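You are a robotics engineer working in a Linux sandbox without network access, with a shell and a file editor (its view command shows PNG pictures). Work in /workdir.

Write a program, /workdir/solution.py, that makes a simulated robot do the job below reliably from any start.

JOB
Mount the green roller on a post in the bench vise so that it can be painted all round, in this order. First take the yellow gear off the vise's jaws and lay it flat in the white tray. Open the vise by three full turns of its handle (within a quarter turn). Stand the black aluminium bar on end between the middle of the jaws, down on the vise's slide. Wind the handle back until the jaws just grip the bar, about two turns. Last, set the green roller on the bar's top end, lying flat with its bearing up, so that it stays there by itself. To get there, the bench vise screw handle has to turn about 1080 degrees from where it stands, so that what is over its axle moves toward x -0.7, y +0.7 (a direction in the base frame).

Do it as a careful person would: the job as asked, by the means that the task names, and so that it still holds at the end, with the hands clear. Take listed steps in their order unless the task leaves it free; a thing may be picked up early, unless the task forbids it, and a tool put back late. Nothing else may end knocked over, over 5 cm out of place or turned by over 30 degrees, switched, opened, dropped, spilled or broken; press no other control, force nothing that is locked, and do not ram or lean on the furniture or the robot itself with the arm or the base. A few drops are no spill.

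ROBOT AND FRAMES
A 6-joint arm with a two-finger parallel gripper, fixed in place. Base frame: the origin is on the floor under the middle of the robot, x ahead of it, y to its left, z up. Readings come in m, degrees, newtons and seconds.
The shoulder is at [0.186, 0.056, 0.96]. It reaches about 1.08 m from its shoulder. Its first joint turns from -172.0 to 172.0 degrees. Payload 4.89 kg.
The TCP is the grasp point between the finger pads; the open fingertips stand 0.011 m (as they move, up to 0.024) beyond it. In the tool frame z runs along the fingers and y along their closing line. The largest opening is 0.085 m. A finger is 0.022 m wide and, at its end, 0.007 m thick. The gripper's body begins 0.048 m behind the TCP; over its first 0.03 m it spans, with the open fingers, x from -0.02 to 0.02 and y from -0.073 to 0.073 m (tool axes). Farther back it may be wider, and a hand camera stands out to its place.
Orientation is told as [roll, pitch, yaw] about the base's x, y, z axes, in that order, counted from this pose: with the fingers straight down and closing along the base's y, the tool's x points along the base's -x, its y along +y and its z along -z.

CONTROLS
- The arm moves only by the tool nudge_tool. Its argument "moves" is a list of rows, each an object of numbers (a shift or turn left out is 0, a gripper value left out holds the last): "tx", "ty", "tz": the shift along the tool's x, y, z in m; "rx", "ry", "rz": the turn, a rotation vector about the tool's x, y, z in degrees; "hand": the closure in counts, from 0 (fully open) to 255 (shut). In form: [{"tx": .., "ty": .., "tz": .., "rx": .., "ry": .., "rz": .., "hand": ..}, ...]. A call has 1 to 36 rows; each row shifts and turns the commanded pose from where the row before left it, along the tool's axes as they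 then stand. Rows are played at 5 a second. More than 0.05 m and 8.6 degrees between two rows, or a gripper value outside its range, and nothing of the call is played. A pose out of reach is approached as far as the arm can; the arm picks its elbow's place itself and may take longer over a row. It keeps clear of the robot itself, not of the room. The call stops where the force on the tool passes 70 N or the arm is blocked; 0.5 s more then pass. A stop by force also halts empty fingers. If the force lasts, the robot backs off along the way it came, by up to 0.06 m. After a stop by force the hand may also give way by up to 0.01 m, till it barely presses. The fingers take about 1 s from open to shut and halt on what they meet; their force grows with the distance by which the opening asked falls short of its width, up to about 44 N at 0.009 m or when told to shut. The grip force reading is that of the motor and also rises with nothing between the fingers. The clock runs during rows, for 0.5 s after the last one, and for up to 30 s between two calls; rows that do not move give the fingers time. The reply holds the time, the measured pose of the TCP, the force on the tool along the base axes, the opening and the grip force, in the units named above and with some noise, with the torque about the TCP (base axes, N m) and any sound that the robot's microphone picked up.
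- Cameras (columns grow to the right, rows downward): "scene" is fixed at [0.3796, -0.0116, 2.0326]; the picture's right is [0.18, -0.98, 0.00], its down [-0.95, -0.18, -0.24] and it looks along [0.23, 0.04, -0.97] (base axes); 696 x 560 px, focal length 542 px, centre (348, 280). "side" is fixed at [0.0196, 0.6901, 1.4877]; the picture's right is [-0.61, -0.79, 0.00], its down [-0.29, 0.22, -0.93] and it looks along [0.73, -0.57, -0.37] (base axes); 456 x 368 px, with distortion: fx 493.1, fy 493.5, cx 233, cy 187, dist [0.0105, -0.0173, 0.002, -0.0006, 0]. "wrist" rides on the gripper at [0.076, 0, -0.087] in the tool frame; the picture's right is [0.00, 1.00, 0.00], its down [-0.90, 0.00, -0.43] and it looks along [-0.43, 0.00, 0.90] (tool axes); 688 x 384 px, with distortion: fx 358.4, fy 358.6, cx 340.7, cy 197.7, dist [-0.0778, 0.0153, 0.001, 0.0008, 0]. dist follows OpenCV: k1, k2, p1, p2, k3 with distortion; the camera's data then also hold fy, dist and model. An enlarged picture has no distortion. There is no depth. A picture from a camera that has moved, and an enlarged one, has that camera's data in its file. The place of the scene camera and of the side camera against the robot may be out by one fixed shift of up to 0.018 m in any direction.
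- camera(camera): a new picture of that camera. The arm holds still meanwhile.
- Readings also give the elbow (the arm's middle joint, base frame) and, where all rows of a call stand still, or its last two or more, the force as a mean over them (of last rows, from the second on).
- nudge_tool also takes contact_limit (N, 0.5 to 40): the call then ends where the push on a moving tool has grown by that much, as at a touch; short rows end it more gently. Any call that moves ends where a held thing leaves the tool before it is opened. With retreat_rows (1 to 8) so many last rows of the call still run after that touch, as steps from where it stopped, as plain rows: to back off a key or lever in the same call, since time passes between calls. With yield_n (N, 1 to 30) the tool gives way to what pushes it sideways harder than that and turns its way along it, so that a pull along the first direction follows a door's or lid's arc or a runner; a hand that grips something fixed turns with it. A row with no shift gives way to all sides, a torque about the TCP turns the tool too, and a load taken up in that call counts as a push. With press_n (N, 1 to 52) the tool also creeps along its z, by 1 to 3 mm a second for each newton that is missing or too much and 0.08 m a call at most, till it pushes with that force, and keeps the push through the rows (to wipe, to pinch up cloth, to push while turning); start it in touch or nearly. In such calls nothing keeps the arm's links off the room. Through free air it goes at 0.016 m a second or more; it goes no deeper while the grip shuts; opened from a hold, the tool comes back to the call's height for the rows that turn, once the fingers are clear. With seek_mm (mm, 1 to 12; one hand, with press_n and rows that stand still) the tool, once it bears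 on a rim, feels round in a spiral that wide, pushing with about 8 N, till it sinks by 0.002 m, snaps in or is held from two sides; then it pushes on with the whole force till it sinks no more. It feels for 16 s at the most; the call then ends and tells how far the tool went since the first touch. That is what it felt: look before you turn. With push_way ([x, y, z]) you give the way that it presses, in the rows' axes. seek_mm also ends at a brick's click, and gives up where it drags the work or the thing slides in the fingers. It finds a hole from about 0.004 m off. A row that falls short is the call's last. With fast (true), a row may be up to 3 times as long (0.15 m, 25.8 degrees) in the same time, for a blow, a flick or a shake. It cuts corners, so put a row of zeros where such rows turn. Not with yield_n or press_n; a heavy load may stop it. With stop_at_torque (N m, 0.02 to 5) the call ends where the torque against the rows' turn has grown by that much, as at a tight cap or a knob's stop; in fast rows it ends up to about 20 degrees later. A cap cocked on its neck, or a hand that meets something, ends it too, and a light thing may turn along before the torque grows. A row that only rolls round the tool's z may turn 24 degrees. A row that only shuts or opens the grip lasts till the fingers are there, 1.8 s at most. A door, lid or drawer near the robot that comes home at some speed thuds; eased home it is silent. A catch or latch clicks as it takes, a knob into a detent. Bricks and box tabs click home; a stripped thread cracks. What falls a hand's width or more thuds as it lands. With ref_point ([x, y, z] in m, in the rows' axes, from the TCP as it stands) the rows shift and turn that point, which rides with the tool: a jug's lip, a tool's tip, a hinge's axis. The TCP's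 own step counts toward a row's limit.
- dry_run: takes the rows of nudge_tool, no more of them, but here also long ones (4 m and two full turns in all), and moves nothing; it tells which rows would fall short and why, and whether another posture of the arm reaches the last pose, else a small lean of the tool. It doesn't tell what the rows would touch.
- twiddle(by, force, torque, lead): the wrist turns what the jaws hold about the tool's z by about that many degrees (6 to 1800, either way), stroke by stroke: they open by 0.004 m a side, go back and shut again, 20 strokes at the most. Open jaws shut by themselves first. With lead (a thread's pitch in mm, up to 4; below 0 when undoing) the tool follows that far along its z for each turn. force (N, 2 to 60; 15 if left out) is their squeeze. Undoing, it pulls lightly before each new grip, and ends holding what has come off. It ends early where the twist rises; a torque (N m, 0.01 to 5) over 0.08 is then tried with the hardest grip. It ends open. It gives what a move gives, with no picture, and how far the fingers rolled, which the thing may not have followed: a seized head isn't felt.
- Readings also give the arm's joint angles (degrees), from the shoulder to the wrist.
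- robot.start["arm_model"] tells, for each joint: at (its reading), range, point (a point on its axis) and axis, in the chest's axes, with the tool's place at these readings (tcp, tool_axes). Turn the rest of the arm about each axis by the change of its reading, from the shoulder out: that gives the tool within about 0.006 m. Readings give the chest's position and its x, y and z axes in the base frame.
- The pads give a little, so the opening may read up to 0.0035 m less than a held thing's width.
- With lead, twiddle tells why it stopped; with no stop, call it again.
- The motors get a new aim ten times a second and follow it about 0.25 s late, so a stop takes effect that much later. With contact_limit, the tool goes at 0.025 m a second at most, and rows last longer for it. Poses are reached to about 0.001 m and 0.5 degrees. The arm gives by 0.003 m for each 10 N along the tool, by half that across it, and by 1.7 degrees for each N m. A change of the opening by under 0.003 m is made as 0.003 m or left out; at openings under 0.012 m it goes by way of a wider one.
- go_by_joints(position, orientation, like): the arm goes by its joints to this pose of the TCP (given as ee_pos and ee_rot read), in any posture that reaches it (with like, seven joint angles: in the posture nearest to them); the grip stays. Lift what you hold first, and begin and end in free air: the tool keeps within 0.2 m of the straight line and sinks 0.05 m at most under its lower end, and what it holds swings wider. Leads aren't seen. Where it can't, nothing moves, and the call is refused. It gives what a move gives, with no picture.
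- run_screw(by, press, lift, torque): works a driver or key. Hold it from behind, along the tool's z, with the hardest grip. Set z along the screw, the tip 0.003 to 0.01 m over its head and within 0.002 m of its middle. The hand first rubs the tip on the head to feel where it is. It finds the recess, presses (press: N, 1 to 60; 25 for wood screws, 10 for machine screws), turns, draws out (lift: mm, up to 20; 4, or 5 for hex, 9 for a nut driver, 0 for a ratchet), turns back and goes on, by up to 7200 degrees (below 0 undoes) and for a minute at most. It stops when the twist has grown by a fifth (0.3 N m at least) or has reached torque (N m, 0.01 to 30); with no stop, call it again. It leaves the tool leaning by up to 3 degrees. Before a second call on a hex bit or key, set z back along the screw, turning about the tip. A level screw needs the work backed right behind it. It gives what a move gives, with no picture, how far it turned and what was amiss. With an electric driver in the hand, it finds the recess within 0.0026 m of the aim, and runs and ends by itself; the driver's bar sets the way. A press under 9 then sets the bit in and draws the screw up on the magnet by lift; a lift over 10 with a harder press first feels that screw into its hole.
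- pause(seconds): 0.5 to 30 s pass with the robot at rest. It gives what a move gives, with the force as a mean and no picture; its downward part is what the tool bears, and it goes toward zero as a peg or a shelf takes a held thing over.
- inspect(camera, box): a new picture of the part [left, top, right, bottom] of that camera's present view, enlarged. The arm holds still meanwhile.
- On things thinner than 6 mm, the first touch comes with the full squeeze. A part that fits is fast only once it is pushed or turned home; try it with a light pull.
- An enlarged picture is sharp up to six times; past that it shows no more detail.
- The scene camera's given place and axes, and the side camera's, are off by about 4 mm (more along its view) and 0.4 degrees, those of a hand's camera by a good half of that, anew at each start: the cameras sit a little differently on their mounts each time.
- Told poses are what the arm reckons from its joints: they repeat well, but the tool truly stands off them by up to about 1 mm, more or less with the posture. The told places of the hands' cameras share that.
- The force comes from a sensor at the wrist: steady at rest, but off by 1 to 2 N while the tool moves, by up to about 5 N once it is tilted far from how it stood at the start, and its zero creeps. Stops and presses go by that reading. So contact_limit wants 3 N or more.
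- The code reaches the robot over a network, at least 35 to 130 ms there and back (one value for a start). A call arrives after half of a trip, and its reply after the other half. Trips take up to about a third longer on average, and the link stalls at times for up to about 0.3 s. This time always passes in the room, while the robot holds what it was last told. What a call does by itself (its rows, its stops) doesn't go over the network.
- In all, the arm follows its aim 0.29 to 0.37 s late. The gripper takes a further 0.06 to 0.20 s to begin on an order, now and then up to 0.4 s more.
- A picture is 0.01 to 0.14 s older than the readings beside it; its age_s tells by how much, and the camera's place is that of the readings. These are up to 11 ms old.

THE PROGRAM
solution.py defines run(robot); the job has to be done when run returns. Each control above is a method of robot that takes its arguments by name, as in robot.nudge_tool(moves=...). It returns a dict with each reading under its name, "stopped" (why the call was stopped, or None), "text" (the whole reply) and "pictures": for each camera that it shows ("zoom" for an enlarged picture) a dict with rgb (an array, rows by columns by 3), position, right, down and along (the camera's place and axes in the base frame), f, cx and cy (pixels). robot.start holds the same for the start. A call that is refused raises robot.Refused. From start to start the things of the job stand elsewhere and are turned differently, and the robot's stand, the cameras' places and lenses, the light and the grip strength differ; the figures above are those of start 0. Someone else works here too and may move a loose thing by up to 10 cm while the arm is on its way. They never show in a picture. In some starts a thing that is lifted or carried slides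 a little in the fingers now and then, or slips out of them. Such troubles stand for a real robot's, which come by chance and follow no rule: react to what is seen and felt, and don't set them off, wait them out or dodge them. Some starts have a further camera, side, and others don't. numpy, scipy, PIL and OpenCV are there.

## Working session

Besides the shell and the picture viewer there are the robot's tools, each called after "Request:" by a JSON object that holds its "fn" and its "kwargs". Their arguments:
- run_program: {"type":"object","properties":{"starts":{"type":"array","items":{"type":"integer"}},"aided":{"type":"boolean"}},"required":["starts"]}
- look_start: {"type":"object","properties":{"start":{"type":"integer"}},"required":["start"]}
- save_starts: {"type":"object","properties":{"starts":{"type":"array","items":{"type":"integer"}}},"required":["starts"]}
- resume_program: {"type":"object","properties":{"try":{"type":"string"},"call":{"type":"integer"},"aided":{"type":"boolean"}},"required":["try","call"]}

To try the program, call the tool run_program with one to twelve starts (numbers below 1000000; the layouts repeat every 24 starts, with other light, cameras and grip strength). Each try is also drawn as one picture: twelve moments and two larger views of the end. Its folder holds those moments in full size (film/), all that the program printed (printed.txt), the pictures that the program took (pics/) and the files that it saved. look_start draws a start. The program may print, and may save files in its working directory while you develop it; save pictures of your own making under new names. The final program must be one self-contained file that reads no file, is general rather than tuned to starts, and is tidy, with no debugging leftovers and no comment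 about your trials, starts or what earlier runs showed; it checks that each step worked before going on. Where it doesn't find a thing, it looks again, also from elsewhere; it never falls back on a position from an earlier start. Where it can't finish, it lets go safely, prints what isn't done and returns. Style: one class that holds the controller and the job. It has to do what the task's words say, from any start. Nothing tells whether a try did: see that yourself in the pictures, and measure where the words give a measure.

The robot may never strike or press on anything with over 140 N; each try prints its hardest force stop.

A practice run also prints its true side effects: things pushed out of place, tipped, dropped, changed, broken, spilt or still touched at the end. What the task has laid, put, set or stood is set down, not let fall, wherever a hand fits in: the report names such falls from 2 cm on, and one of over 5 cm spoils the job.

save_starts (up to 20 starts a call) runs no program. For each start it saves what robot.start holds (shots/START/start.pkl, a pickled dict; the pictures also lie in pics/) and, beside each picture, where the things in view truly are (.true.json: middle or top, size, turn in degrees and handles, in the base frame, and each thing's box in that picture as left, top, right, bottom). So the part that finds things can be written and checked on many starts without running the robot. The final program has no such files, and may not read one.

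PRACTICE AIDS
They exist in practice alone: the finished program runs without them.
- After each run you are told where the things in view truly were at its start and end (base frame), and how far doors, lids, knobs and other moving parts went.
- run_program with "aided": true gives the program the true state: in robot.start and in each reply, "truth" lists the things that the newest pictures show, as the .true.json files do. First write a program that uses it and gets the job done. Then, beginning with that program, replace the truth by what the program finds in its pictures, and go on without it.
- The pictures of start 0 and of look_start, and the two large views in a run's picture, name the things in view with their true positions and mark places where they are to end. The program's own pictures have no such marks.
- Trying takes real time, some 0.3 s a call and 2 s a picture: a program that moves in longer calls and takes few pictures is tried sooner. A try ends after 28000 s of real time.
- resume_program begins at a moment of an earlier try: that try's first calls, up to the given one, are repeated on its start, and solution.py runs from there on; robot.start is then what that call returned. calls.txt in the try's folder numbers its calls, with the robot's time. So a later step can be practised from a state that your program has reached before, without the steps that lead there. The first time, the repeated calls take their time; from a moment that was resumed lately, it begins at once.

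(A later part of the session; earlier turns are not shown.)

View /workdir/v/a.png

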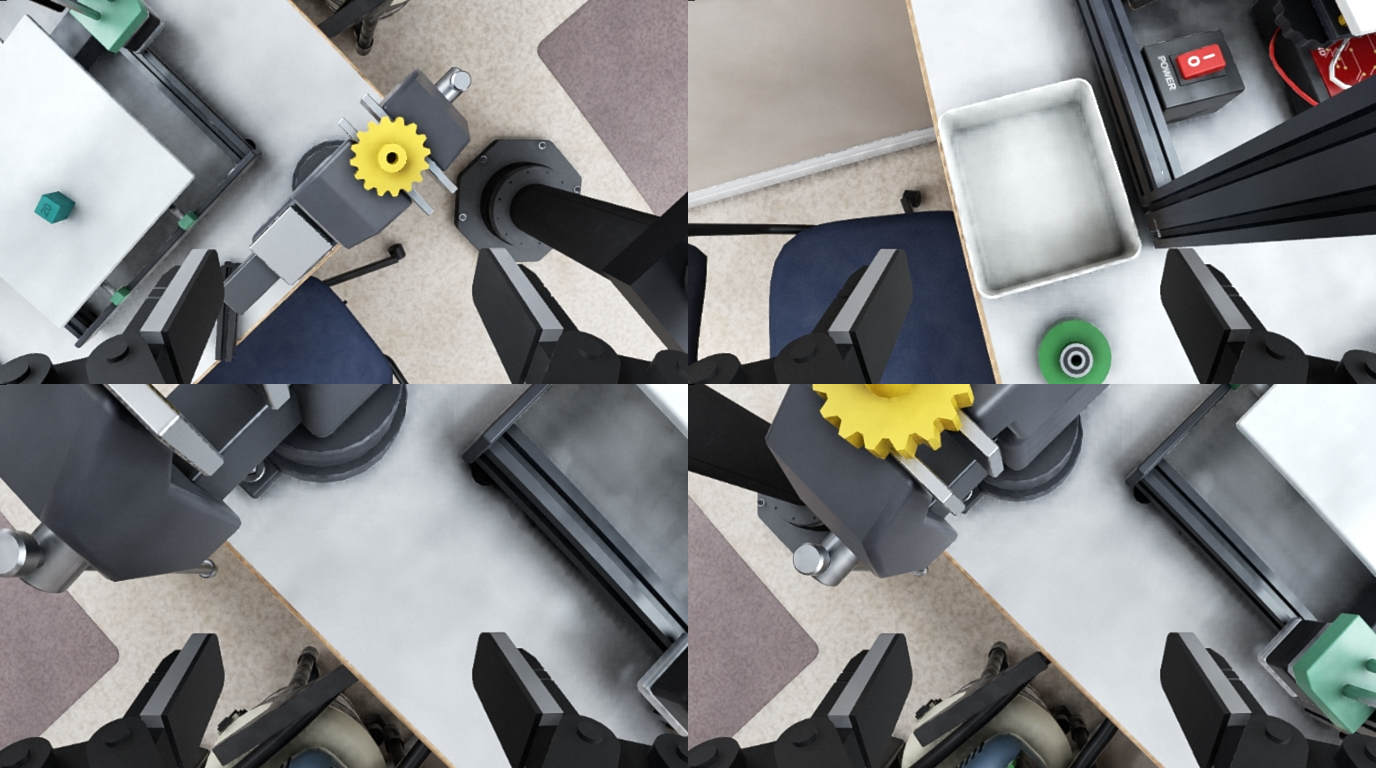

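```bash
cd /workdir && ls && wc -l src/*.py && cat src/f_job.py
```

```text
build.sh
dev
drop.sh
pics
runs
shots
solution.py
src
src_v015
src_v018
src_v020
src_v029
src_v031
start0
summ.py
summ2.py
v
   88 src/a_head.py
  284 src/b_geom.py
   90 src/c_motion.py
  211 src/d_plan.py
  346 src/e_see.py
  369 src/f_job.py
 1388 total

    # ------------------------------------------------------------------- finding

    def look_at(self, point, name=None, tilt=25, headings=range(0, 360, 15), distance=0.22, roll=None):
        """Look at the point from a new place, with the fingers near that tilt; at 25 the camera looks straight down."""
        heading, lean, distance = self.grid(headings, (0, -10, 10, -20, 20, -35, 33, -50), (distance, distance + 0.06))
        poses = self.viewpoint(self.attitude(heading, tilt + lean), point, distance)
        joints = self.solve_joints(poses)[0]
        cost = np.abs(lean) / 8 + 10 * distance + self.strain(joints) + np.abs(joints - self.joints).sum(1) / 150
        for vantage in self.vantages:
            cost += np.exp(-np.linalg.norm(poses[:, :3, 3] - vantage, axis=1) / 0.03)
        if roll is not None:
            cost += np.abs(joints[:, 5] - roll) / 20
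        cost += 10 * ~self.in_sight(poses @ self.shift(*self.CAMERA_AT), np.add(point, (0, 0, 0.02)), name)
        if not self.held and self.opening < self.FULL_OPENING - 0.003:
            self.set_hand(self.FULL_OPENING)
        cost[self.room_at(poses, self.opening, self.held) < 0.03] = np.inf
        if np.isinf(cost.min()):
            return self.look()
        self.travel(poses[cost.argmin()])
        self.vantages.append(self.tool[:3, 3])
        return self.look()

    def survey(self):
        """Find the vise from afar and measure it from near by; then find the loose things."""
        for aside in (0.12, -0.24, 0.12):
            scene = self.look("scene")
            from_afar, quality = self.spot_vise(scene)
            if quality > self.GOOD_FIT["vise"]:
                break
            self.move(self.tool @ self.shift(y=aside), contact_limit=10)
        else:
            raise RuntimeError("the vise is not to be seen")
        self.vise = from_afar
        self.glimpse(scene)
        views = []
        for roll in np.copysign(1, self.joints[5]) * np.array([110, 0, -110, -55, 55]):
            view = self.look_at((-0.05, 0, 1.0), "gear", 15, distance=0.29, roll=roll)
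            pose, quality = self.fit([view], "vise", np.eye(4), (0.005, 0.005, 0, 0, 0, 0.4), self.vise_outline(), 5)
            if quality > self.GOOD_FIT["vise"]:
                self.vise = self.vise @ pose
                views.append(view)
            if len(views) == 3:
                break
        if len(views) < 2:
            raise RuntimeError("the vise cannot be made out from near by")
        self.calibrate(views)
        self.mounts["scene"] = np.linalg.inv(scene["pose"]) @ self.vise @ np.linalg.inv(from_afar) @ scene["pose"]
        for name in ("bar", "roller", "tray"):
            if name == "tray" or name not in self.things:
                self.find(name)

    def glimpse(self, scene):
        """Note roughly where the loose things lie."""
        for name in ("tray", "gear", "roller", "bar"):
            pose, quality = self.search(name, scene)
            if quality > 0.35:
                self.things[name] = pose

    def places_to_look(self, name):
        """Where a thing was last, where the scene camera sees it, and then all along the bench."""
        if name in self.things:
            yield self.things[name][:3, 3]
        for x, y in ((-0.02, 0.10), (-0.22, 0.0), (-0.42, 0.0), (-0.62, 0.0), (-0.05, -0.04)):
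            pose, quality = self.search(name, self.look("scene"))
            if quality > 0.3:
                yield pose[:3, 3]
            yield np.array([x, y, self.BENCH_Z])

    def find(self, name):
        """Measure from near by where a thing lies."""
        for point in self.places_to_look(name):
            for _ in range(2):
                pose, quality = self.search(name, self.look_at(point, name))
                if quality < self.GOOD_FIT[name]:
                    break
                self.things[name] = pose
                if np.linalg.norm(pose[:3, 3] - point) < 0.05:
                    return pose
                point = pose[:3, 3]
        raise RuntimeError(f"the {name} is not to be found")

    def measure_lie(self, name):
        """Note how a fallen disc lies, which may lean or be upside down, and where it has pushed its neighbours."""
        level = self.things[name]
        views = [self.look_at(level[:3, 3], name, 0, range(side, side + 61, 15)) for side in (0, 120, 240)]
        for other in {"bar", "roller"} - {name}:
            if np.linalg.norm((self.things[other] - level)[:3, 3]) < 0.12:
                del self.things[name]
                pose, quality = self.search(other, views[0])
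                self.things[name] = level
                if quality > self.GOOD_FIT[other] and np.linalg.norm((self.things[other] - pose)[:3, 3]) < 0.06:
                    self.things[other] = pose
        rim = self.fit(views, name, level @ self.shift(z=0.005), (0.003, 0.003, 0.005, 10, 10, 0))[0]
        rim = rim @ self.shift(z=self.disc(name)[1])
        middle = self.apply(rim, self.grid(*[np.arange(-0.006, 0.007, 0.0015)] * 2, [self.GEAR_HEIGHT]).T)
        shows_hole = np.nanmedian([np.ptp(self.sample(view, "bar", middle)) for view in views]) > 1
        if name == "gear":
            self.gear_on_hub = not shows_hole
        elif not shows_hole:
            raise RuntimeError("the roller lies upside down")
        pose = rim @ self.shift(z=-self.disc(name)[1])
        lies_level = pose[2, 2] > np.cos(np.radians(10.5)) and abs(pose[2, 3] - level[2, 3]) < 0.005
        self.things[name] = self.shift(*pose[:2, 3], level[2, 3]) if lies_level else pose

    def has_moved(self, name):
        """Whether a thing no longer shows at its place to the hand's camera, where that stands now."""
        view, noted = self.look(), self.things[name]
        pose, quality = self.refine(name, [view], noted)
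        if quality < self.GOOD_FIT[name] and (quality < 0.25 or self.search(name, view)[1] > quality + 0.15):
            return True
        move, spin = self.difference(noted, pose)
        return np.linalg.norm(move) > (0.008 if name == "tray" else 0.005) or np.linalg.norm(spin) > 5

    def has_slid(self):
        """Whether the load has slid or turned between the pads; if so, its new seat is noted."""
        name, grip = self.held
        seen = self.measure_load(self.look())
        move, spin = self.difference(self.tool @ grip, seen)
        move[1] = spin[0] = spin[2] = 0
        if np.linalg.norm(move) < 0.0035 and abs(spin[1]) < (1.5 if name == "bar" else 5):
            return False
        self.held = name, grip @ self.motion(move, spin)
        return True

    # ------------------------------------------------------------------ handling

    def widest(self, pose, name):
        """The opening, wide if there is room, with which the fingers come down round a thing or leave it."""
        for spare in (0.012, 0.008, 0.005):
            opening = self.grip_opening(name, spare)
            if self.room_along(self.shift(z=np.array([0.002, 0.015, 0.035])) @ pose, opening, skip=(name,)) > 0.002:
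                return opening
        return self.grip_opening(name, 0.003)

    def rise(self):
        self.move(self.shift(z=0.04) @ self.tool, step=0.01)

    def plan_transfer(self, name):
        """A grasp, the way for the load, the tool's pose at its end and whether that is the thing's goal; or None."""
        direct = self.plan_bar() if name == "bar" else self.plan_disc(name, *self.spots(name))
        plan = direct or (name in self.upset and name != "bar" and self.plan_disc(name, *self.free_spots(name)))
        if plan:
            grasp, release = plan
            held = name, np.linalg.inv(grasp) @ self.things[name]
            return grasp, self.way(grasp, release, held), release, bool(direct)
        plan = name == "bar" and self.plan_bar_shift()
        if plan:
            return plan[0], self.shift(z=0.004) @ self.line(plan, 0.008), plan[1], False
        return None

    def take(self, name):
        """Find a thing and grip it; gives the rest of what `plan_transfer` gives."""
        last_place = np.full(3, np.inf)
        for _ in range(6):
            place = self.find(name)[:3, 3]
            lay_still, last_place = np.linalg.norm(place - last_place) < 0.003, place
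            if name in self.upset and name != "bar":
                self.measure_lie(name)
            plan = self.plan_transfer(name)
            if not plan and lay_still:
                raise RuntimeError(f"the arm cannot bring the {name} from where it lies to its place")
            if not plan:
                continue
            grasp, *rest = plan
            opening = self.widest(grasp, name)
            self.set_hand(opening)
            self.travel(self.shift(z=0.035) @ grasp)
            if not lay_still and self.has_moved(name):
                continue
            self.move(grasp, step=0.005, contact_limit=8)
            if np.linalg.norm((self.tool - grasp)[:3, 3]) < 0.004:
                self.set_hand(0)
                if abs(self.opening - self.width(name)) < 0.005:
                    spin = 0 if name == "bar" else self.yaw(np.linalg.inv(self.things[name]) @ grasp, 1) - 90
                    self.held = name, np.linalg.inv(grasp) @ self.things[name] @ self.turn(2, spin)
                    self.upset.discard(name)
                    return rest
                self.set_hand(opening)
            self.upset.add(name)
            self.rise()
        raise RuntimeError(f"the fingers get no hold of the {name}")

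    def has_lost_load(self):
        """Whether the load has slipped out; if so, it is noted as lying below the hand, and the hand rises."""
        name, grip = self.held
        if self.opening > self.width(name) - 0.007 and "left the tool" not in (self.reading["stopped"] or ""):
            return False
        self.things[name] = self.shift(*(self.tool @ grip)[:2, 3], self.BENCH_Z)
        self.held = None
        self.upset.add(name)
        self.reading = self.robot.pause(seconds=1.5)
        self.rise()
        return True

    def lower(self, release, tolerance):
        """Lower the load till it rests on something; whether that is near the height that was meant."""
        if self.tool[2, 3] > release[2, 3] + 0.008:
            self.move(self.shift(z=0.006) @ release, step=0.005, contact_limit=5)
            if self.has_lost_load():
                return False
        height = np.inf
        for _ in range(8):
            touched = self.move(self.shift(z=-0.008) @ release, step=0.0008, contact_limit=3.5)
            if self.has_lost_load() or not touched:
                return False
            before, height = height, self.tool[2, 3] - release[2, 3]
            if height < 0.001 or before - height < 0.0008:
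                return height < tolerance
        return False

    def let_go(self):
        name, grip = self.held
        self.things[name], self.held = self.tool @ grip, None
        self.set_hand(self.widest(self.tool, name))
        self.rise()

    def deliver(self, path, release, to_goal):
        """Bring the load along the path and set it down, minding slides; whether it was set down at its goal."""
        name = self.held[0]
        for attempt in range(8):
            stopped = self.move(path[0], step=0.012) or self.play(path[1:])
            if self.has_lost_load():
                return False
            if name == "gear":
                astray = to_goal and attempt == 0 and self.has_moved("tray")
                if astray:
                    self.find("tray")
            else:
                astray = to_goal and self.has_slid()
            if not stopped and not astray:
                onto_post = to_goal and name == "roller"
                if self.lower(release, 0.006 if onto_post else 0.018) and not (onto_post and self.has_slid()):
                    self.let_go()
                    return to_goal
                if not self.held:
                    return False
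                self.move(path[-1], step=0.012)
                if name == "gear":
                    self.find("tray")
            plan = to_goal and attempt < 5 and self.plan_release(*self.goals(name))
            to_goal = bool(plan)
            plan = plan or self.plan_release(*self.parking_places(name))
            if not plan:
                break
            path, release = plan
        raise RuntimeError(f"the {name} cannot be set down")

    def bring(self, name, is_placed):
        """Take a thing to its goal, and again if it slips out on the way or does not stay there."""
        for _ in range(10):
            if self.deliver(*self.take(name)) and is_placed():
                return
        raise RuntimeError(f"the {name} does not stay in its place")

    # ---------------------------------------------------------------- the handle

    def wind(self, end):
        """Push the handle round to the angle with the shut fingers, which stay at it."""
        sense = np.sign(end - self.handle_angle)
        first, last = self.handle_angle - 25 * sense, end - self.FINGER_LAG * sense
        angles = np.linspace(first, last, int(abs(last - first) / 10) + 2)
        self.set_hand(0)
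        self.travel(self.crank_poses(self.style, first, 0.04))
        stopped = (self.move(self.crank_poses(self.style, first), step=0.005, contact_limit=8)
                   or self.play(self.crank_poses(self.style, angles[1:])))
        if stopped:
            raise RuntimeError(f"the handle cannot be wound ({stopped})")
        self.handle_angle = end

    def leave_handle(self, sense):
        angle = self.handle_angle - (self.FINGER_LAG + 8) * sense
        self.move(self.crank_poses(self.style, angle), self.crank_poses(self.style, angle, 0.04))

    def push_on_handle(self, angle):
        """Close the vise to the angle; gives the force on the fingers as they rest there."""
        self.play(self.crank_poses(self.style, np.full(5, angle + self.FINGER_LAG)))
        self.handle_angle = angle
        return self.vise[:3, :3].T @ self.reading["contact_force"]

    def look_at_gap(self):
        return self.measure_gap(self.look_at((self.jaw_gap / 2, 0, self.JAW_Z)))

    # ------------------------------------------------------------------- the job

    def gear_lies_in_tray(self):
        gear = self.find("gear")
        if self.has_moved("tray"):
            self.find("tray")
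        return self.in_tray(gear[None, :3, 3])[0]

    def clear_jaws(self):
        self.bring("gear", self.gear_lies_in_tray)

    def open_vise(self):
        self.style, gap = self.plan_crank(), self.look_at_gap()
        for _ in range(3):
            sense = np.sign(1080 - self.handle_angle)
            self.wind(1080)
            self.leave_handle(sense)
            turned = 360 * (self.look_at_gap() - gap) / self.PITCH
            if abs(turned - 1080) < 150:
                return
            self.handle_angle = turned
        raise RuntimeError("the jaws do not follow the handle")

    def bar_stands(self):
        """Whether the bar is seen to stand on the slide between the middle of the jaws; its place is noted."""
        for tilt in (-5, -25):
            view = self.look_at((self.jaw_gap / 2, 0, self.JAW_Z), "bar", tilt, (82, 90, 98, 262, 270, 278))
            pose, quality = self.measure_post(view)
            if quality > 0.2:
                self.things["bar"], self.post = pose, pose[:3, 3] + (0, 0, self.BAR_LENGTH / 2)
                return True
        return False

    def stand_bar(self):
        self.bring("bar", self.bar_stands)

    def close_vise(self):
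        touch = 360 * (self.BAR_WIDTH - self.first_gap) / self.PITCH
        self.wind(touch + 66)
        idle = np.median([self.push_on_handle(touch + ahead) for ahead in (60, 52, 44, 36, 28)], 0)
        pushes = [0.0, 0.0]
        for ahead in range(20, -101, -6):
            pushes.append((self.push_on_handle(touch + ahead) - idle) @ self.turn(0, touch + ahead)[:3, 1])
            gripped = pushes[-1] > 7 or (ahead < -24 and np.mean(pushes[-3:]) > 2)
            if gripped:
                break
        self.leave_handle(-1)
        if not gripped or not self.bar_stands():
            raise RuntimeError("the jaws do not grip the bar")

    def mount_roller(self):
        self.bring("roller", lambda: np.linalg.norm(self.find("roller")[:3, 3] - self.post) < 0.009)

    def withdraw(self):
        """Set down what is still held, and take the hand away."""
        if self.held:
            plan = self.plan_release(*self.parking_places(self.held[0]))
            if plan:
                self.deliver(*plan, False)
        if self.held:
            self.move(self.shift(z=-0.3) @ self.tool, step=0.004, contact_limit=5)
            self.let_go()
        self.move(self.tool @ self.shift(z=-0.04), contact_limit=10)

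    def run(self):
        steps = [("find the vise and the things", self.survey),
                 ("lay the gear in the tray", self.clear_jaws),
                 ("open the vise by three turns", self.open_vise),
                 ("stand the bar between the jaws", self.stand_bar),
                 ("wind the jaws onto the bar", self.close_vise),
                 ("set the roller on the bar", self.mount_roller)]
        try:
            while steps:
                steps[0][1]()
                steps.pop(0)
            print("The roller is mounted on the bar.")
        except (RuntimeError, self.robot.Refused) as trouble:
            print(f"Stopped: {trouble}. Not done: {'; '.join(words for words, _ in steps)}.")
        try:
            self.withdraw()
        except (RuntimeError, self.robot.Refused) as trouble:
            print(f"The hand could not withdraw: {trouble}.")


def run(robot):
    ViseJob(robot).run()
```

```bash
cd /workdir && cat src/a_head.py src/e_see.py
```

```text
"""Mount the green roller on a post in the bench vise.

Poses are 4 x 4 matrices in the vise frame: its origin lies on the floor under the
middle of the fixed jaw's face, x runs along the screw toward the handle, y toward
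the back of the bench and z up.  Lengths are in m and angles in degrees.
"""
import itertools

import cv2
import numpy as np
from scipy.ndimage import map_coordinates
from scipy.optimize import least_squares
from scipy.spatial.transform import Rotation


class ViseJob:
    """The controller and the job."""

    # The arm.
    UPPER_ARM, FOREARM, SIDE_STEP, WRIST, TOOL = 0.425, 0.392, 0.134, 0.100, 0.242
    JOINTS = [0, 1, 3, 4, 5, 6]
    JOINT_LOW = np.array([-160.0, -25.0, 9.0, -60.0, 14.0, -171.0])
    JOINT_HIGH = np.array([160.0, 105.0, 152.0, 265.0, 160.0, 171.0])
    FINGERS_DOWN = np.diag([-1.0, 1.0, -1.0, 1.0])
    FULL_OPENING = 0.085
    CAMERA_AT, CAMERA_AIM = np.array([0.076, 0.0, -0.087]), np.array([-0.431, 0.0, 0.902])

    # The vise and the things.
    BENCH_Z, SLIDE_Z, AXLE_Z, JAW_Z = 0.885, 0.965, 0.970, 1.042
    PITCH, PLATE = 0.004, 0.0055
    HANDLE_X, FINGER_LAG = 0.071, 12.0
    HANDLE_LENGTH, CRANK_RADIUS = 0.140, 0.090
    BAR_LENGTH, BAR_WIDTH = 0.120, 0.020
    GEAR_RADIUS, GEAR_DISC, GEAR_HEIGHT, HUB_RADIUS, TOOTH_DEPTH = 0.026, 0.008, 0.018, 0.009, 0.004
    ROLLER_RADIUS, ROLLER_HEIGHT, BEARING_TOP = 0.025, 0.016, 0.0225
    BEARING_RINGS = (0.011, 0.0087, 0.006, 0.00365)
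    TRAY_HALF, TRAY_HEIGHT, TRAY_FLOOR = np.array([0.065, 0.055]), 0.040, 0.004
    GOOD_FIT = {"vise": 0.42, "tray": 0.72, "gear": 0.5, "roller": 0.5, "bar": 0.42, "pads": 0.8}

    # What stands fixed round the vise, as (name, lowest corner, highest corner).
    FIXTURES = [
        ("bench", (-1.10, -0.056, 0.0), (0.055, 0.70, BENCH_Z)),
        ("vise", (-0.125, -0.055, BENCH_Z), (0.023, 0.055, 0.925)),
        ("vise", (-0.138, -0.030, 0.920), (-0.018, 0.030, 0.983)),
        ("vise", (-0.080, -0.030, 0.970), (-0.025, 0.030, 1.036)),
        ("vise", (-0.040, -0.030, 1.010), (0.0, 0.030, JAW_Z)),
        ("vise", (-0.0055, -0.045, 1.017), (0.0, 0.045, JAW_Z)),
        ("printer", (-0.396, 0.079, BENCH_Z), (-0.070, 0.55, 0.927)),
        ("printer", (-0.309, 0.074, 0.920), (-0.291, 0.10, 0.938)),
        ("printer", (-0.189, 0.074, 0.920), (-0.171, 0.10, 0.938)),
        ("printer", (-0.352, 0.096, 0.920), (-0.122, 0.38, 0.970)),
        ("printer", (-0.550, 0.230, BENCH_Z), (0.010, 0.45, 1.36)),
        ("overhead", (-0.315, 0.195, 1.05), (-0.240, 0.24, 1.20)),
        ("overhead", (-0.550, 0.150, 1.17), (-0.270, 0.24, 1.33)),
        ("printer", (-1.00, 0.085, BENCH_Z), (-0.541, 0.55, 1.48)),
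        ("overhead", (-0.550, 0.100, 1.33), (-0.470, 0.55, 1.42)),
        ("chair", (-0.75, -0.57, 0.0), (-0.31, -0.42, 0.96)),
        ("chair", (-0.75, -0.50, 0.0), (-0.28, 0.0, 0.58)),
        ("floor", (0.05, -0.15, 0.0), (0.80, 0.70, 0.68)),
        ("wall", (-1.50, -1.50, 0.0), (-1.08, 0.70, 2.5)),
        ("wall", (-1.50, 0.60, 0.0), (1.50, 0.90, 2.5)),
    ]
    # The parts that the screw moves, with x counted from the moving jaw's face.
    SLIDING_PARTS = [
        ("vise", (-0.2175, -0.017, 0.929), (0.020, 0.017, SLIDE_Z)),
        ("vise", (0.0, -0.045, 1.017), (0.0055, 0.045, JAW_Z)),
        ("vise", (0.0, -0.030, 1.005), (0.042, 0.030, JAW_Z)),
        ("vise", (0.016, -0.030, 0.918), (0.058, 0.030, 1.010)),
        ("vise", (0.050, -0.022, 0.948), (0.084, 0.022, 0.992)),
    ]

    def __init__(self, robot):
        self.robot = robot
        self.reading = robot.start
        self.shoulder = np.add(robot.start["chest position"], robot.start["arm_model"]["point"][0])
        self.vise = np.eye(4)       # the vise frame in the base frame
        self.first_gap = 0.016      # between the jaws, before the handle is turned
        self.handle_angle = 0.0     # from hanging down, rising as the vise opens
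        self.style = None           # how the hand stands to push the handle round
        self.things = {}            # name: pose of the middle of its underside (bar: of its middle)
        self.held = None            # (name, its pose in the tool frame)
        self.upset = set()          # the names of things that may no longer lie level
        self.gear_on_hub = False    # whether the gear lies upside down
        self.post = None            # the middle of the bar's top end, once it stands
        self.vantages = []          # where the tool has stood for a look
        self.mounts = {"wrist": np.eye(4), "scene": np.eye(4)}      # corrections of the cameras' told poses
        self.random = np.random.default_rng(0)


    # -------------------------------------------------------------------- seeing

    def look(self, camera="wrist"):
        """A new picture, with maps of how much each pixel looks like each thing; the robot itself is blanked."""
        view = dict(self.robot.camera(camera=camera)["pictures"][camera], camera=camera, pose=np.eye(4))
        view["pose"][:3] = np.transpose([view[key] for key in ("right", "down", "along", "position")])
        view["mount"] = np.linalg.inv(self.tool_in_base) @ view["pose"]
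        red, green, blue = cv2.split(cv2.GaussianBlur(np.float32(view["rgb"]) / 255, (0, 0), 0.7))
        total = red + green + blue + 0.1
        light = total / np.percentile(total, 85)
        yellow = np.clip(12 * (green - blue - np.abs(red - green)) / total - 0.6, 0, 1)
        size = int(0.006 * view["f"] / max(view["position"][2] - self.BENCH_Z, 0.12)) * 2 + 3
        thin_lines = cv2.morphologyEx(light, cv2.MORPH_TOPHAT, np.ones((size, size)))
        thin_lines += 0.5 * cv2.morphologyEx(np.minimum(light, 1.2), cv2.MORPH_GRADIENT, np.ones((3, 3)))
        view["maps"] = {"gear": 2 * yellow,
                        "roller": np.clip(20 * (green - np.maximum(red, blue)) / total - 0.6, 0, 2) * (1 - yellow),
                        "bar": -2.5 * np.log(light),
                        "shade": -2 * light,
                        "vise": np.where(yellow < 0.3, 2.5 * np.log(blue + 0.05), np.nan),
                        "tray": np.where(light > 0.4, 15 * thin_lines, np.nan)}
        beads = [self.place(self.tool, self.hand_beads(self.opening))]
        beads = np.vstack(beads + self.arm_beads(self.links(self.joints)) * (camera != "wrist"))
        depths = self.apply(np.linalg.inv(self.eye(view)), beads[:, :3])[:, 2]
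        hidden = np.zeros(light.shape, np.uint8)
        for pixel, radius, depth in zip(self.project(view, beads[:, :3]), beads[:, 3], depths):
            if depth > radius + 0.02:
                cv2.circle(hidden, tuple(map(int, pixel)), int(view["f"] * (radius + 0.001) / depth) + 1, 1, -1)
        for likeness in view["maps"].values():
            likeness[hidden > 0] = np.nan
        view["maps"]["pads"] = 4 * np.log(total - 0.07)
        return view

    def eye(self, view):
        return np.linalg.inv(self.vise) @ view["pose"] @ self.mounts[view["camera"]]

    def project(self, view, points):
        """The pixels at which points appear; far outside the picture for points behind the camera."""
        local = self.apply(np.linalg.inv(self.eye(view)), points)
        x, y = np.moveaxis(local[..., :2] / np.maximum(local[..., 2:], 1e-4), -1, 0).clip(-3, 3)
        k1, k2, p1, p2, k3 = view.get("dist", np.zeros(5))
        r = np.minimum(x * x + y * y, 2)
        gain = 1 + r * (k1 + r * (k2 + r * k3))
        x, y = x * gain + 2 * p1 * x * y + p2 * (r + 2 * x * x), y * gain + p1 * (r + 2 * y * y) + 2 * p2 * x * y
        return np.stack([view["cx"] + view["f"] * x, view["cy"] + view.get("fy", view["f"]) * y], -1) - 0.5

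    def sample(self, view, name, points):
        """How much each point looks like the named thing; not a number where it is not seen."""
        column, row = np.moveaxis(self.project(view, points), -1, 0)
        return map_coordinates(view["maps"][name], [row, column], order=1, cval=np.nan)

    def in_sight(self, eyes, points, name):
        """Whether nothing but the named thing stands between each point and the camera's pose."""
        rays = eyes[..., :3, 3] - points
        rays /= np.linalg.norm(rays, axis=1)[:, None]
        track = points[..., None, :] + np.geomspace(0.005, 0.2, 14)[:, None] * rays[:, None]
        return self.distance(np.pad(track, ((0, 0), (0, 0), (0, 1))), (name,)) > 0

    @staticmethod
    def edges(segments, spacing=0.002):
        """An outline: rows of (point, normal) along segments given as (end, end, normal)."""
        rows = []
        for a, b, normal in segments:
            count = int(np.linalg.norm(np.subtract(b, a)) / spacing) + 1
            points = a + np.outer(np.arange(0.5, count) / count, np.subtract(b, a))
            rows.append(np.c_[points, np.tile(normal / np.linalg.norm(normal), (count, 1))])
        return np.vstack(rows)

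    def rectangle(self, middle, half, corner, spacing=0.002):
        """The outline of a level rectangle without its corners."""
        (x, y), (inner_x, inner_y) = half, np.subtract(half, corner)
        outline = self.edges([((s * x, -inner_y, 0), (s * x, inner_y, 0), (s, 0, 0)) for s in (-1, 1)]
                             + [((-inner_x, s * y, 0), (inner_x, s * y, 0), (0, s, 0)) for s in (-1, 1)], spacing)
        return outline + (*middle, 0, 0, 0)

    def vise_outline(self):
        """The edges of the bright anvil and of the bench top."""
        anvil = self.rectangle((-0.1094, 0, 0.9826), (0.0263, 0.0253), 0.004, 0.0015)
        bench = self.edges([((-0.55, -0.0506, self.BENCH_Z), (-0.13, -0.0506, self.BENCH_Z), (0, -1, 0)),
                            ((0.049, 0.06, self.BENCH_Z), (0.049, 0.28, self.BENCH_Z), (1, 0, 0))], 0.005)
        return np.vstack([anvil, bench])

    def plate_outline(self):
        """The edges of the fixed jaw plate's bright top."""
        return self.rectangle((-self.PLATE / 2, 0, self.JAW_Z - 0.0005), (self.PLATE / 2, 0.045), 0.0025)

    def pad_outline(self):
        """The edges of the grey sides of the open fingers, in the tool frame."""
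        side, heel, inner, outer = 0.0106, -0.0256, 0.0440, 0.0494
        return self.edges([segment for s in (-1, 1) for segment in (
            ((side, s * inner, heel), (side, s * inner, 0.008), (0, -s, 0)),
            ((side, s * outer, heel), (side, s * outer, -0.002), (0, s, 0)),
            ((side - 0.0042, s * inner, heel), (side - 0.0042, s * (outer - 0.001), heel), (-1, 0, 0)))], 0.001)

    def bearing_outline(self):
        """The edges between the dark and the bright rings of the roller's bearing, with normals toward the bright."""
        ring = self.turn(2, np.arange(0, 360, 12))[:, :3, 0]
        return np.vstack([np.c_[radius * ring + (0, 0, self.BEARING_TOP), side * ring]
                          for radius, side in zip(self.BEARING_RINGS, (-1, 1, -1, 1))])

    def outline(self, name, view, pose):
        """The silhouette of a thing in its own frame; of the tray, the rim, with normals that point inward."""
        if name == "tray":
            return self.rectangle((0, 0, self.TRAY_HEIGHT), self.TRAY_HALF - 0.0014, 0.012) * (1, 1, 1, -1, -1, 1)
        if name == "bar":
            corners = np.array(list(itertools.product((-0.5, 0.5), repeat=3)))
            corners *= self.BAR_LENGTH, self.BAR_WIDTH, self.BAR_WIDTH
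        else:
            radius, *heights = self.disc(name)
            radius -= self.TOOTH_DEPTH / 2 * (name == "gear")
            corners = self.apply(self.turn(2, np.arange(0, 360, 10)), [(radius, 0, z) for z in heights]).reshape(-1, 3)
        pixels = np.float32(self.project(view, self.apply(pose, corners)))
        hull = corners[cv2.convexHull(pixels, returnPoints=False)[:, 0]]
        eye = (np.linalg.inv(pose) @ self.eye(view))[:3, 3]
        ends = np.roll(hull, -1, 0)
        normals = np.cross(ends - hull, eye - hull)
        normals *= np.sign(((hull - corners.mean(0)) * normals).sum(1))[:, None]
        outline = self.edges(zip(hull, ends, normals))
        if name == "roller" and eye[2] > self.BEARING_TOP:
            outline = np.vstack([outline, self.bearing_outline()[:30]])
        return outline[self.in_sight(self.eye(view), self.apply(pose, outline[:, :3]) + (0, 0, 0.002), name)]

    def bar_marks(self, view, pose):
        """The groove and the ends of the lying bar, which stay crisp where its sides fade into shadow."""
        silhouette = self.outline("bar", view, pose)
        groove = self.rectangle((0, 0, self.BAR_WIDTH / 2), (self.BAR_LENGTH / 2, 0.0032), 0.003, 0.004)
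        return groove, np.tile(silhouette[np.abs(silhouette[:, 3]) > 0.5], (4, 1))

    def contrast(self, view, name, outline, poses, width):
        """For each pose and outline point, how much more the inside looks like the thing than the outside."""
        depth = np.linalg.norm(self.apply(poses.reshape(-1, 4, 4)[0], outline[:1, :3]) - self.eye(view)[:3, 3])
        step = max(width, depth / view["f"]) * outline[:, 3:]
        inner, outer = (self.sample(view, name, self.apply(poses, outline[:, :3] + side * step))
                        for side in ((0, 2) if name == "tray" else (-1, 1)))
        return np.tanh(inner - outer)

    def agreement(self, views, name, outlines, pose, width):
        """How well the outlines, one for each view, fit at the pose: up to 1, and less if much is hidden."""
        found = np.concatenate([self.contrast(view, name, edges, pose, width) for view, edges in zip(views, outlines)])
        return float(np.nansum(found) / max(np.isfinite(found).sum(), 0.6 * len(found), 1))

    def fit(self, views, name, pose, steps, outline=None, count=2):
        """Climb from the pose to where the outline fits best; gives that pose and how well it fits, up to 1.

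        The steps, `count` to each side and then ever finer, lead along x, y, z and about x, y, z of the thing.
        """
        grid = self.grid(*(step * np.arange(-count, count + 1) if step else [0] for step in steps)).T
        width = first_width = 1.5 * max(steps[:3])
        while width > 0.0002:
            outlines = [self.outline(name, view, pose) if outline is None else outline for view in views]
            poses = pose @ self.motion(grid[:, :3], grid[:, 3:])
            scores = sum(np.nansum(self.contrast(view, name, edges, poses, width), -1)
                         for view, edges in zip(views, outlines))
            pose = poses[np.argmax(scores - 1e-3 * np.abs(grid).sum(1))]
            grid, width = 0.6 * grid, 0.6 * width
        return pose, self.agreement(views, name, outlines, pose, first_width)

    def nearest_edges(self, view, name, outline, pose, reach):
        """For outline points with an edge within `reach` pixels: the points, the edges' pixels and weighted normals."""
        pixels, beside = (self.project(view, self.apply(pose, outline[:, :3] + step * outline[:, 3:]))
                          for step in (0, 1e-4))
        normals = (beside - pixels) / np.linalg.norm(beside - pixels, axis=1)[:, None].clip(1e-9)
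        offsets = np.arange(-reach - 1, reach + 1.1, 0.5)
        column, row = np.moveaxis(pixels[:, None] + offsets[:, None] * normals[:, None], -1, 0)
        profiles = map_coordinates(view["maps"][name], [row, column], order=1, cval=np.nan)
        falls, offsets = np.nan_to_num(profiles[:, :-4] - profiles[:, 4:]), offsets[2:-2]
        peaks = (falls * np.exp(-0.5 * (offsets / reach) ** 2)).argmax(1)
        tops = falls[np.arange(len(falls)), peaks]
        around = np.abs(offsets - offsets[peaks, None]) <= 1.5
        weights = (falls - 0.5 * tops[:, None]).clip(1e-9) * around
        found = (tops > (0.1 if name == "shade" else 0.6)) & (falls != 0).all(1, where=around)
        edges = pixels + normals * (weights @ offsets / weights.sum(1))[:, None]
        return outline[found, :3], edges[found], (normals * np.tanh(2 * tops)[:, None])[found]

    def snap(self, views, name, pose, spread, pivot=(0, 0, 0), reaches=(8, 5, 3, 3)):
        """Move a thing's outline onto the edges in the pictures, with as little change of its pose as will do.

        The spread tells how far it may well have gone along and about its x, y and z, turning about the pivot.
        """
        def moved(shares):
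            move, spin = np.split(shares * spread, 2, -1)
            return pose @ self.motion(move + pivot, spin) @ self.shift(*np.negative(pivot))

        shares = np.zeros(6)
        for reach in np.repeat(reaches, 3):
            poses = moved(shares + 0.01 * np.eye(7, 6, -1))
            misfits = []
            for view in views:
                silhouette = self.outline(name, view, poses[0])
                marks = {"shade": silhouette} if name == "bar" else {name: silhouette, "shade": self.bearing_outline()}
                for likeness, outline in marks.items():
                    points, edges, normals = self.nearest_edges(view, likeness, outline, poses[0], reach)
                    misfits.append(((self.project(view, self.apply(poses, points)) - edges) * normals).sum(-1))
            misfit, *tried = np.hstack(misfits)
            slopes = (tried - misfit) / 0.01
            weighted = slopes / (0.5 + (misfit / (0.3 * reach)) ** 2)
            shares -= np.linalg.solve(weighted @ slopes.T + 3 * np.eye(6), weighted @ misfit + 3 * shares)
        return moved(shares)

    def spot_vise(self, view):
        """The pose of the vise, from the yellow gear on its jaws and the edges round it, and how well it fits."""
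        _, _, sizes, middles = cv2.connectedComponentsWithStats(np.uint8(view["maps"]["gear"] > 1))
        eye, outline = self.eye(view), self.vise_outline()
        dx, dy, spin = np.array(list(itertools.product(*[np.arange(-0.015, 0.016, 0.005)] * 2, range(0, 360, 3)))).T
        fits = [(np.eye(4), 0.0)]
        for blob in 1 + np.argsort(-sizes[1:, cv2.CC_STAT_AREA])[:3]:
            ray = eye[:3, :3] @ np.append((middles[blob] - (view["cx"], view["cy"])) / view["f"], 1)
            x, y, _ = eye[:3, 3] + ray * (self.JAW_Z + self.GEAR_DISC - eye[2, 3]) / ray[2]
            poses = self.shift(x + dx, y + dy) @ self.turn(2, spin)
            best = poses[np.nansum(self.contrast(view, "vise", outline, poses, 0.006), -1).argmax()]
            fits.append(self.fit([view], "vise", best, (0.003, 0.003, 0, 0, 0, 1.0), outline))
        return max(fits, key=lambda fit: fit[1])

    def locate_camera(self, views):
        """Shift the hand's camera so that the open fingers show where they are; whether they were made out."""
        eye = self.tool_in_base @ views[0]["mount"]
        views = [dict(view, pose=eye) for view in views]
        seen, quality = self.fit(views, "pads", self.tool, (0.001, 0.001, 0.0015, 0, 0, 0), self.pad_outline(), 6)
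        if quality > self.GOOD_FIT["pads"]:
            self.mounts["wrist"] = np.linalg.inv(eye) @ self.tool_in_base @ np.linalg.inv(self.vise @ seen) @ eye
        return quality > self.GOOD_FIT["pads"]

    def calibrate(self, views):
        """Settle the vise's pose, and how the hand's camera sits on its mount, from differently turned views."""
        play = 0.0002 if self.locate_camera(views) else 0.002
        spread = np.array([0.02, 0.02, 2.0, play, play, 2 * play, 0.3, 0.3, 0.3])
        outline, first, mount = np.vstack([self.vise_outline(), self.plate_outline()]), self.vise, self.mounts["wrist"]
        marks, pivot = outline[::8, :3], self.shift(*np.linalg.inv(views[0]["mount"])[:3, 3])

        def adopt(shares):
            x = shares * spread
            self.vise = first @ self.shift(x[0], x[1]) @ self.turn(2, x[2])
            self.mounts["wrist"] = mount @ pivot @ self.motion(x[3:6], x[6:]) @ np.linalg.inv(pivot)

        def misfit(shares):
            adopt(shares)
            apart = [(self.project(view, marks) - pixels)[shown].ravel() for view, (pixels, shown) in zip(views, seen)]
            return np.concatenate([*apart, 2 * shares])

        for step in (0.003, 0.001, 0.0005):
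            fits = [self.fit([view], "vise", np.eye(4), (step, step, step / 2, 0, 0, 200 * step),
                             outline[self.in_sight(self.eye(view), outline[:, :3], "gear")]) for view in views]
            seen = [(self.project(view, self.apply(pose, marks)), np.isfinite(self.sample(view, "vise", marks)))
                    for view, (pose, _) in zip(views, fits)]
            adopt(least_squares(misfit, np.zeros(9)).x)
        return min(quality for _, quality in fits)

    def measure_gap(self, view):
        """The gap between the jaws, from the bright tops of their plates as seen from above."""
        places = np.arange(-0.004, 0.05, 0.0001)
        scores = np.nansum(self.contrast(view, "vise", self.plate_outline(), self.shift(places), 0.001), 1)
        fixed, moving = (places[part][scores[part].argmax()] for part in (places < 0.004, places > 0.012))
        return moving - fixed - self.PLATE

    def measure_post(self, view):
        """The pose of the bar as it stands on the slide, and how well its sides and its top end fit."""
        pose = self.fit([view], "bar", self.standing_bar(90), (0, 0.001, 0, 0, 0, 0))[0]
        top, half, away = -self.BAR_LENGTH / 2, self.BAR_WIDTH / 2, -np.sign(self.eye(view)[1, 3])
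        top_edges = self.edges([((top, -half, z), (top, half, z), (0, 0, away)) for z in (-half, half)], 0.001)
        return self.fit([view], "bar", pose, (0, 0, 0.0005, 0, 0, 0), top_edges, 24)

    def measure_load(self, view):
        """The pose of the bar or the roller in the hand, where it can slide along the pads and turn between them."""
        name, grip = self.held
        noted, pads = self.tool @ grip, self.apply(np.linalg.inv(grip), [(0, 0, 0.015)])[0]
        spread = np.array([0.003, 0.001, 0.003, 0, 6, 1])
        if name == "bar":
            return self.snap([view], name, noted, spread, pads, (12, 8, 5, 3, 3))

        def match(pose):
            rings = self.contrast(view, "shade", self.bearing_outline(), pose, 0.0005)
            rim = self.contrast(view, name, self.outline(name, view, pose), pose, 0.0005)
            return np.nanmean(rings) + np.nanmean(rim) - np.linalg.norm(self.difference(noted, pose)[1]) / 500

        rough = [self.fit([view], name, noted @ self.turn(1, lean), (0.002, 0, 0.002, 0, 0, 0), count=7)[0]
                 for lean in range(-32, 33, 8)]
        return max((self.snap([view], name, pose, spread, pads, (3, 2)) for pose in rough), key=match)

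    def resting_places(self, name):
        """Points at which a thing may lie: on the bench, and a disc also in the tray, on the vise or on the post."""
        tops = [(self.BENCH_Z + self.BAR_WIDTH / 2 * (name == "bar"), (-0.95, 0.049), (-0.05, 0.23))]
        if name in ("gear", "roller"):
            tops += [(self.SLIDE_Z, (self.jaw_gap - 0.2175, -0.15), (-0.017, 0.017)),
                     (0.983, (-0.136, -0.10), (-0.025, 0.025)),
                     (self.JAW_Z, (-0.025, self.jaw_gap + 0.025), (-0.045, 0.045))]
            if self.post is not None:
                x, y, z = self.post
                tops.append((z, (x - 0.008, x + 0.009), (y - 0.008, y + 0.009)))
        points = np.vstack([self.grid(np.arange(*xs, 0.004), np.arange(*ys, 0.004), [z]).T for z, xs, ys in tops])
        if name != "tray" and "tray" in self.things:
            points[self.in_tray(points), 2] += self.TRAY_FLOOR
        return points

    def in_tray(self, points):
        local = self.apply(np.linalg.inv(self.things["tray"]), points)
        return (np.abs(local) < (*self.TRAY_HALF, self.TRAY_HEIGHT)).all(-1)

    def search(self, name, view):
        """The pose of a thing that lies anywhere in the picture, and how well it fits."""
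        points = self.resting_places(name)
        if name == "tray":
            outline, width, spins = self.outline(name, view, None)[::6], 0.004, np.arange(0, 180, 5)
            body = np.array([(0, 0, 0.03, 0.045)])
            points = points[np.isfinite(self.sample(view, name, points))]
        elif name == "bar":
            outline, width, spins = self.rectangle((0, 0, 0), (0.062, 0.013), 0.005, 0.008), 0.010, np.arange(0, 180, 8)
            body = self.beads([((-0.05, 0, 0), (0.05, 0, 0), 0.009)])
            points = points[self.sample(view, name, points) > 0.8]
        else:
            ring = self.turn(2, np.arange(0, 360, 20))[:, :3, 0]
            outline, width, spins = np.c_[0.026 * ring + (0, 0, 0.006), ring], 0.009, [0]
            body = np.array([(0, 0, 0.023, 0.02)])
            points = points[self.sample(view, name, points[:, None] + 0.016 * ring[::3] + (0, 0, 0.008)).mean(1) > 1]
        skip = ("bench", name) if name == "bar" else ("bench", *self.things)

        def freedom(poses):
            return np.interp(self.distance(self.place(poses, body), skip), (-0.005, 0.0, 0.012), (0, 0.6, 1))

        points = points[self.distance(self.place(self.shift(*points.T), body[len(body) // 2][None]), skip) > -0.003]
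        top = self.TRAY_HEIGHT if name == "tray" else 0.02
        points = points[self.in_sight(self.eye(view), points + (0, 0, top), name)]
        if len(points) == 0:
            return None, 0.0
        poses = (self.shift(*points.T)[:, None] @ self.turn(2, spins)).reshape(-1, 4, 4)
        scores = np.nansum(self.contrast(view, name, outline, poses, width), 1)
        best = np.argsort(-scores)[:3000]
        poses = poses[best[np.argsort(-scores[best] * freedom(poses[best]))]]
        fits = []
        while len(poses) and len(fits) < 3:
            fits.append(self.refine(name, [view], poses[0]))
            poses = poses[np.linalg.norm(poses[:, :3, 3] - poses[0, :3, 3], axis=1) > 0.02]
        pose, quality = max(fits, key=lambda fit: fit[1] * freedom(fit[0]))
        supported = np.linalg.norm(points - pose[:3, 3], axis=1).min() < 0.006
        return pose, quality * (supported and freedom(pose) > 0)

    def refine(self, name, views, pose):
        steps = np.array([0.002, 0.002, 0, 0, 0, 2.0 * (name in ("bar", "tray"))])
        pose, quality = self.fit(views, name, pose, steps)
        if name == "bar":
            along, across = ((0.0006, 0, 0, 0, 0, 0), 50), ((0, 0.0006, 0, 0, 0, 0.6), 22)
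            for fine, count in (along, across, along):
                marks = self.bar_marks(views[0], pose)
                pose = self.fit(views, name, pose, fine, np.vstack(marks), count)[0]
            quality = min(self.agreement(views, name, [outline], pose, 0.001) for outline in marks)
            pose = self.snap(views, name, pose, steps / 2, reaches=(2, 2))
        return pose, quality
```

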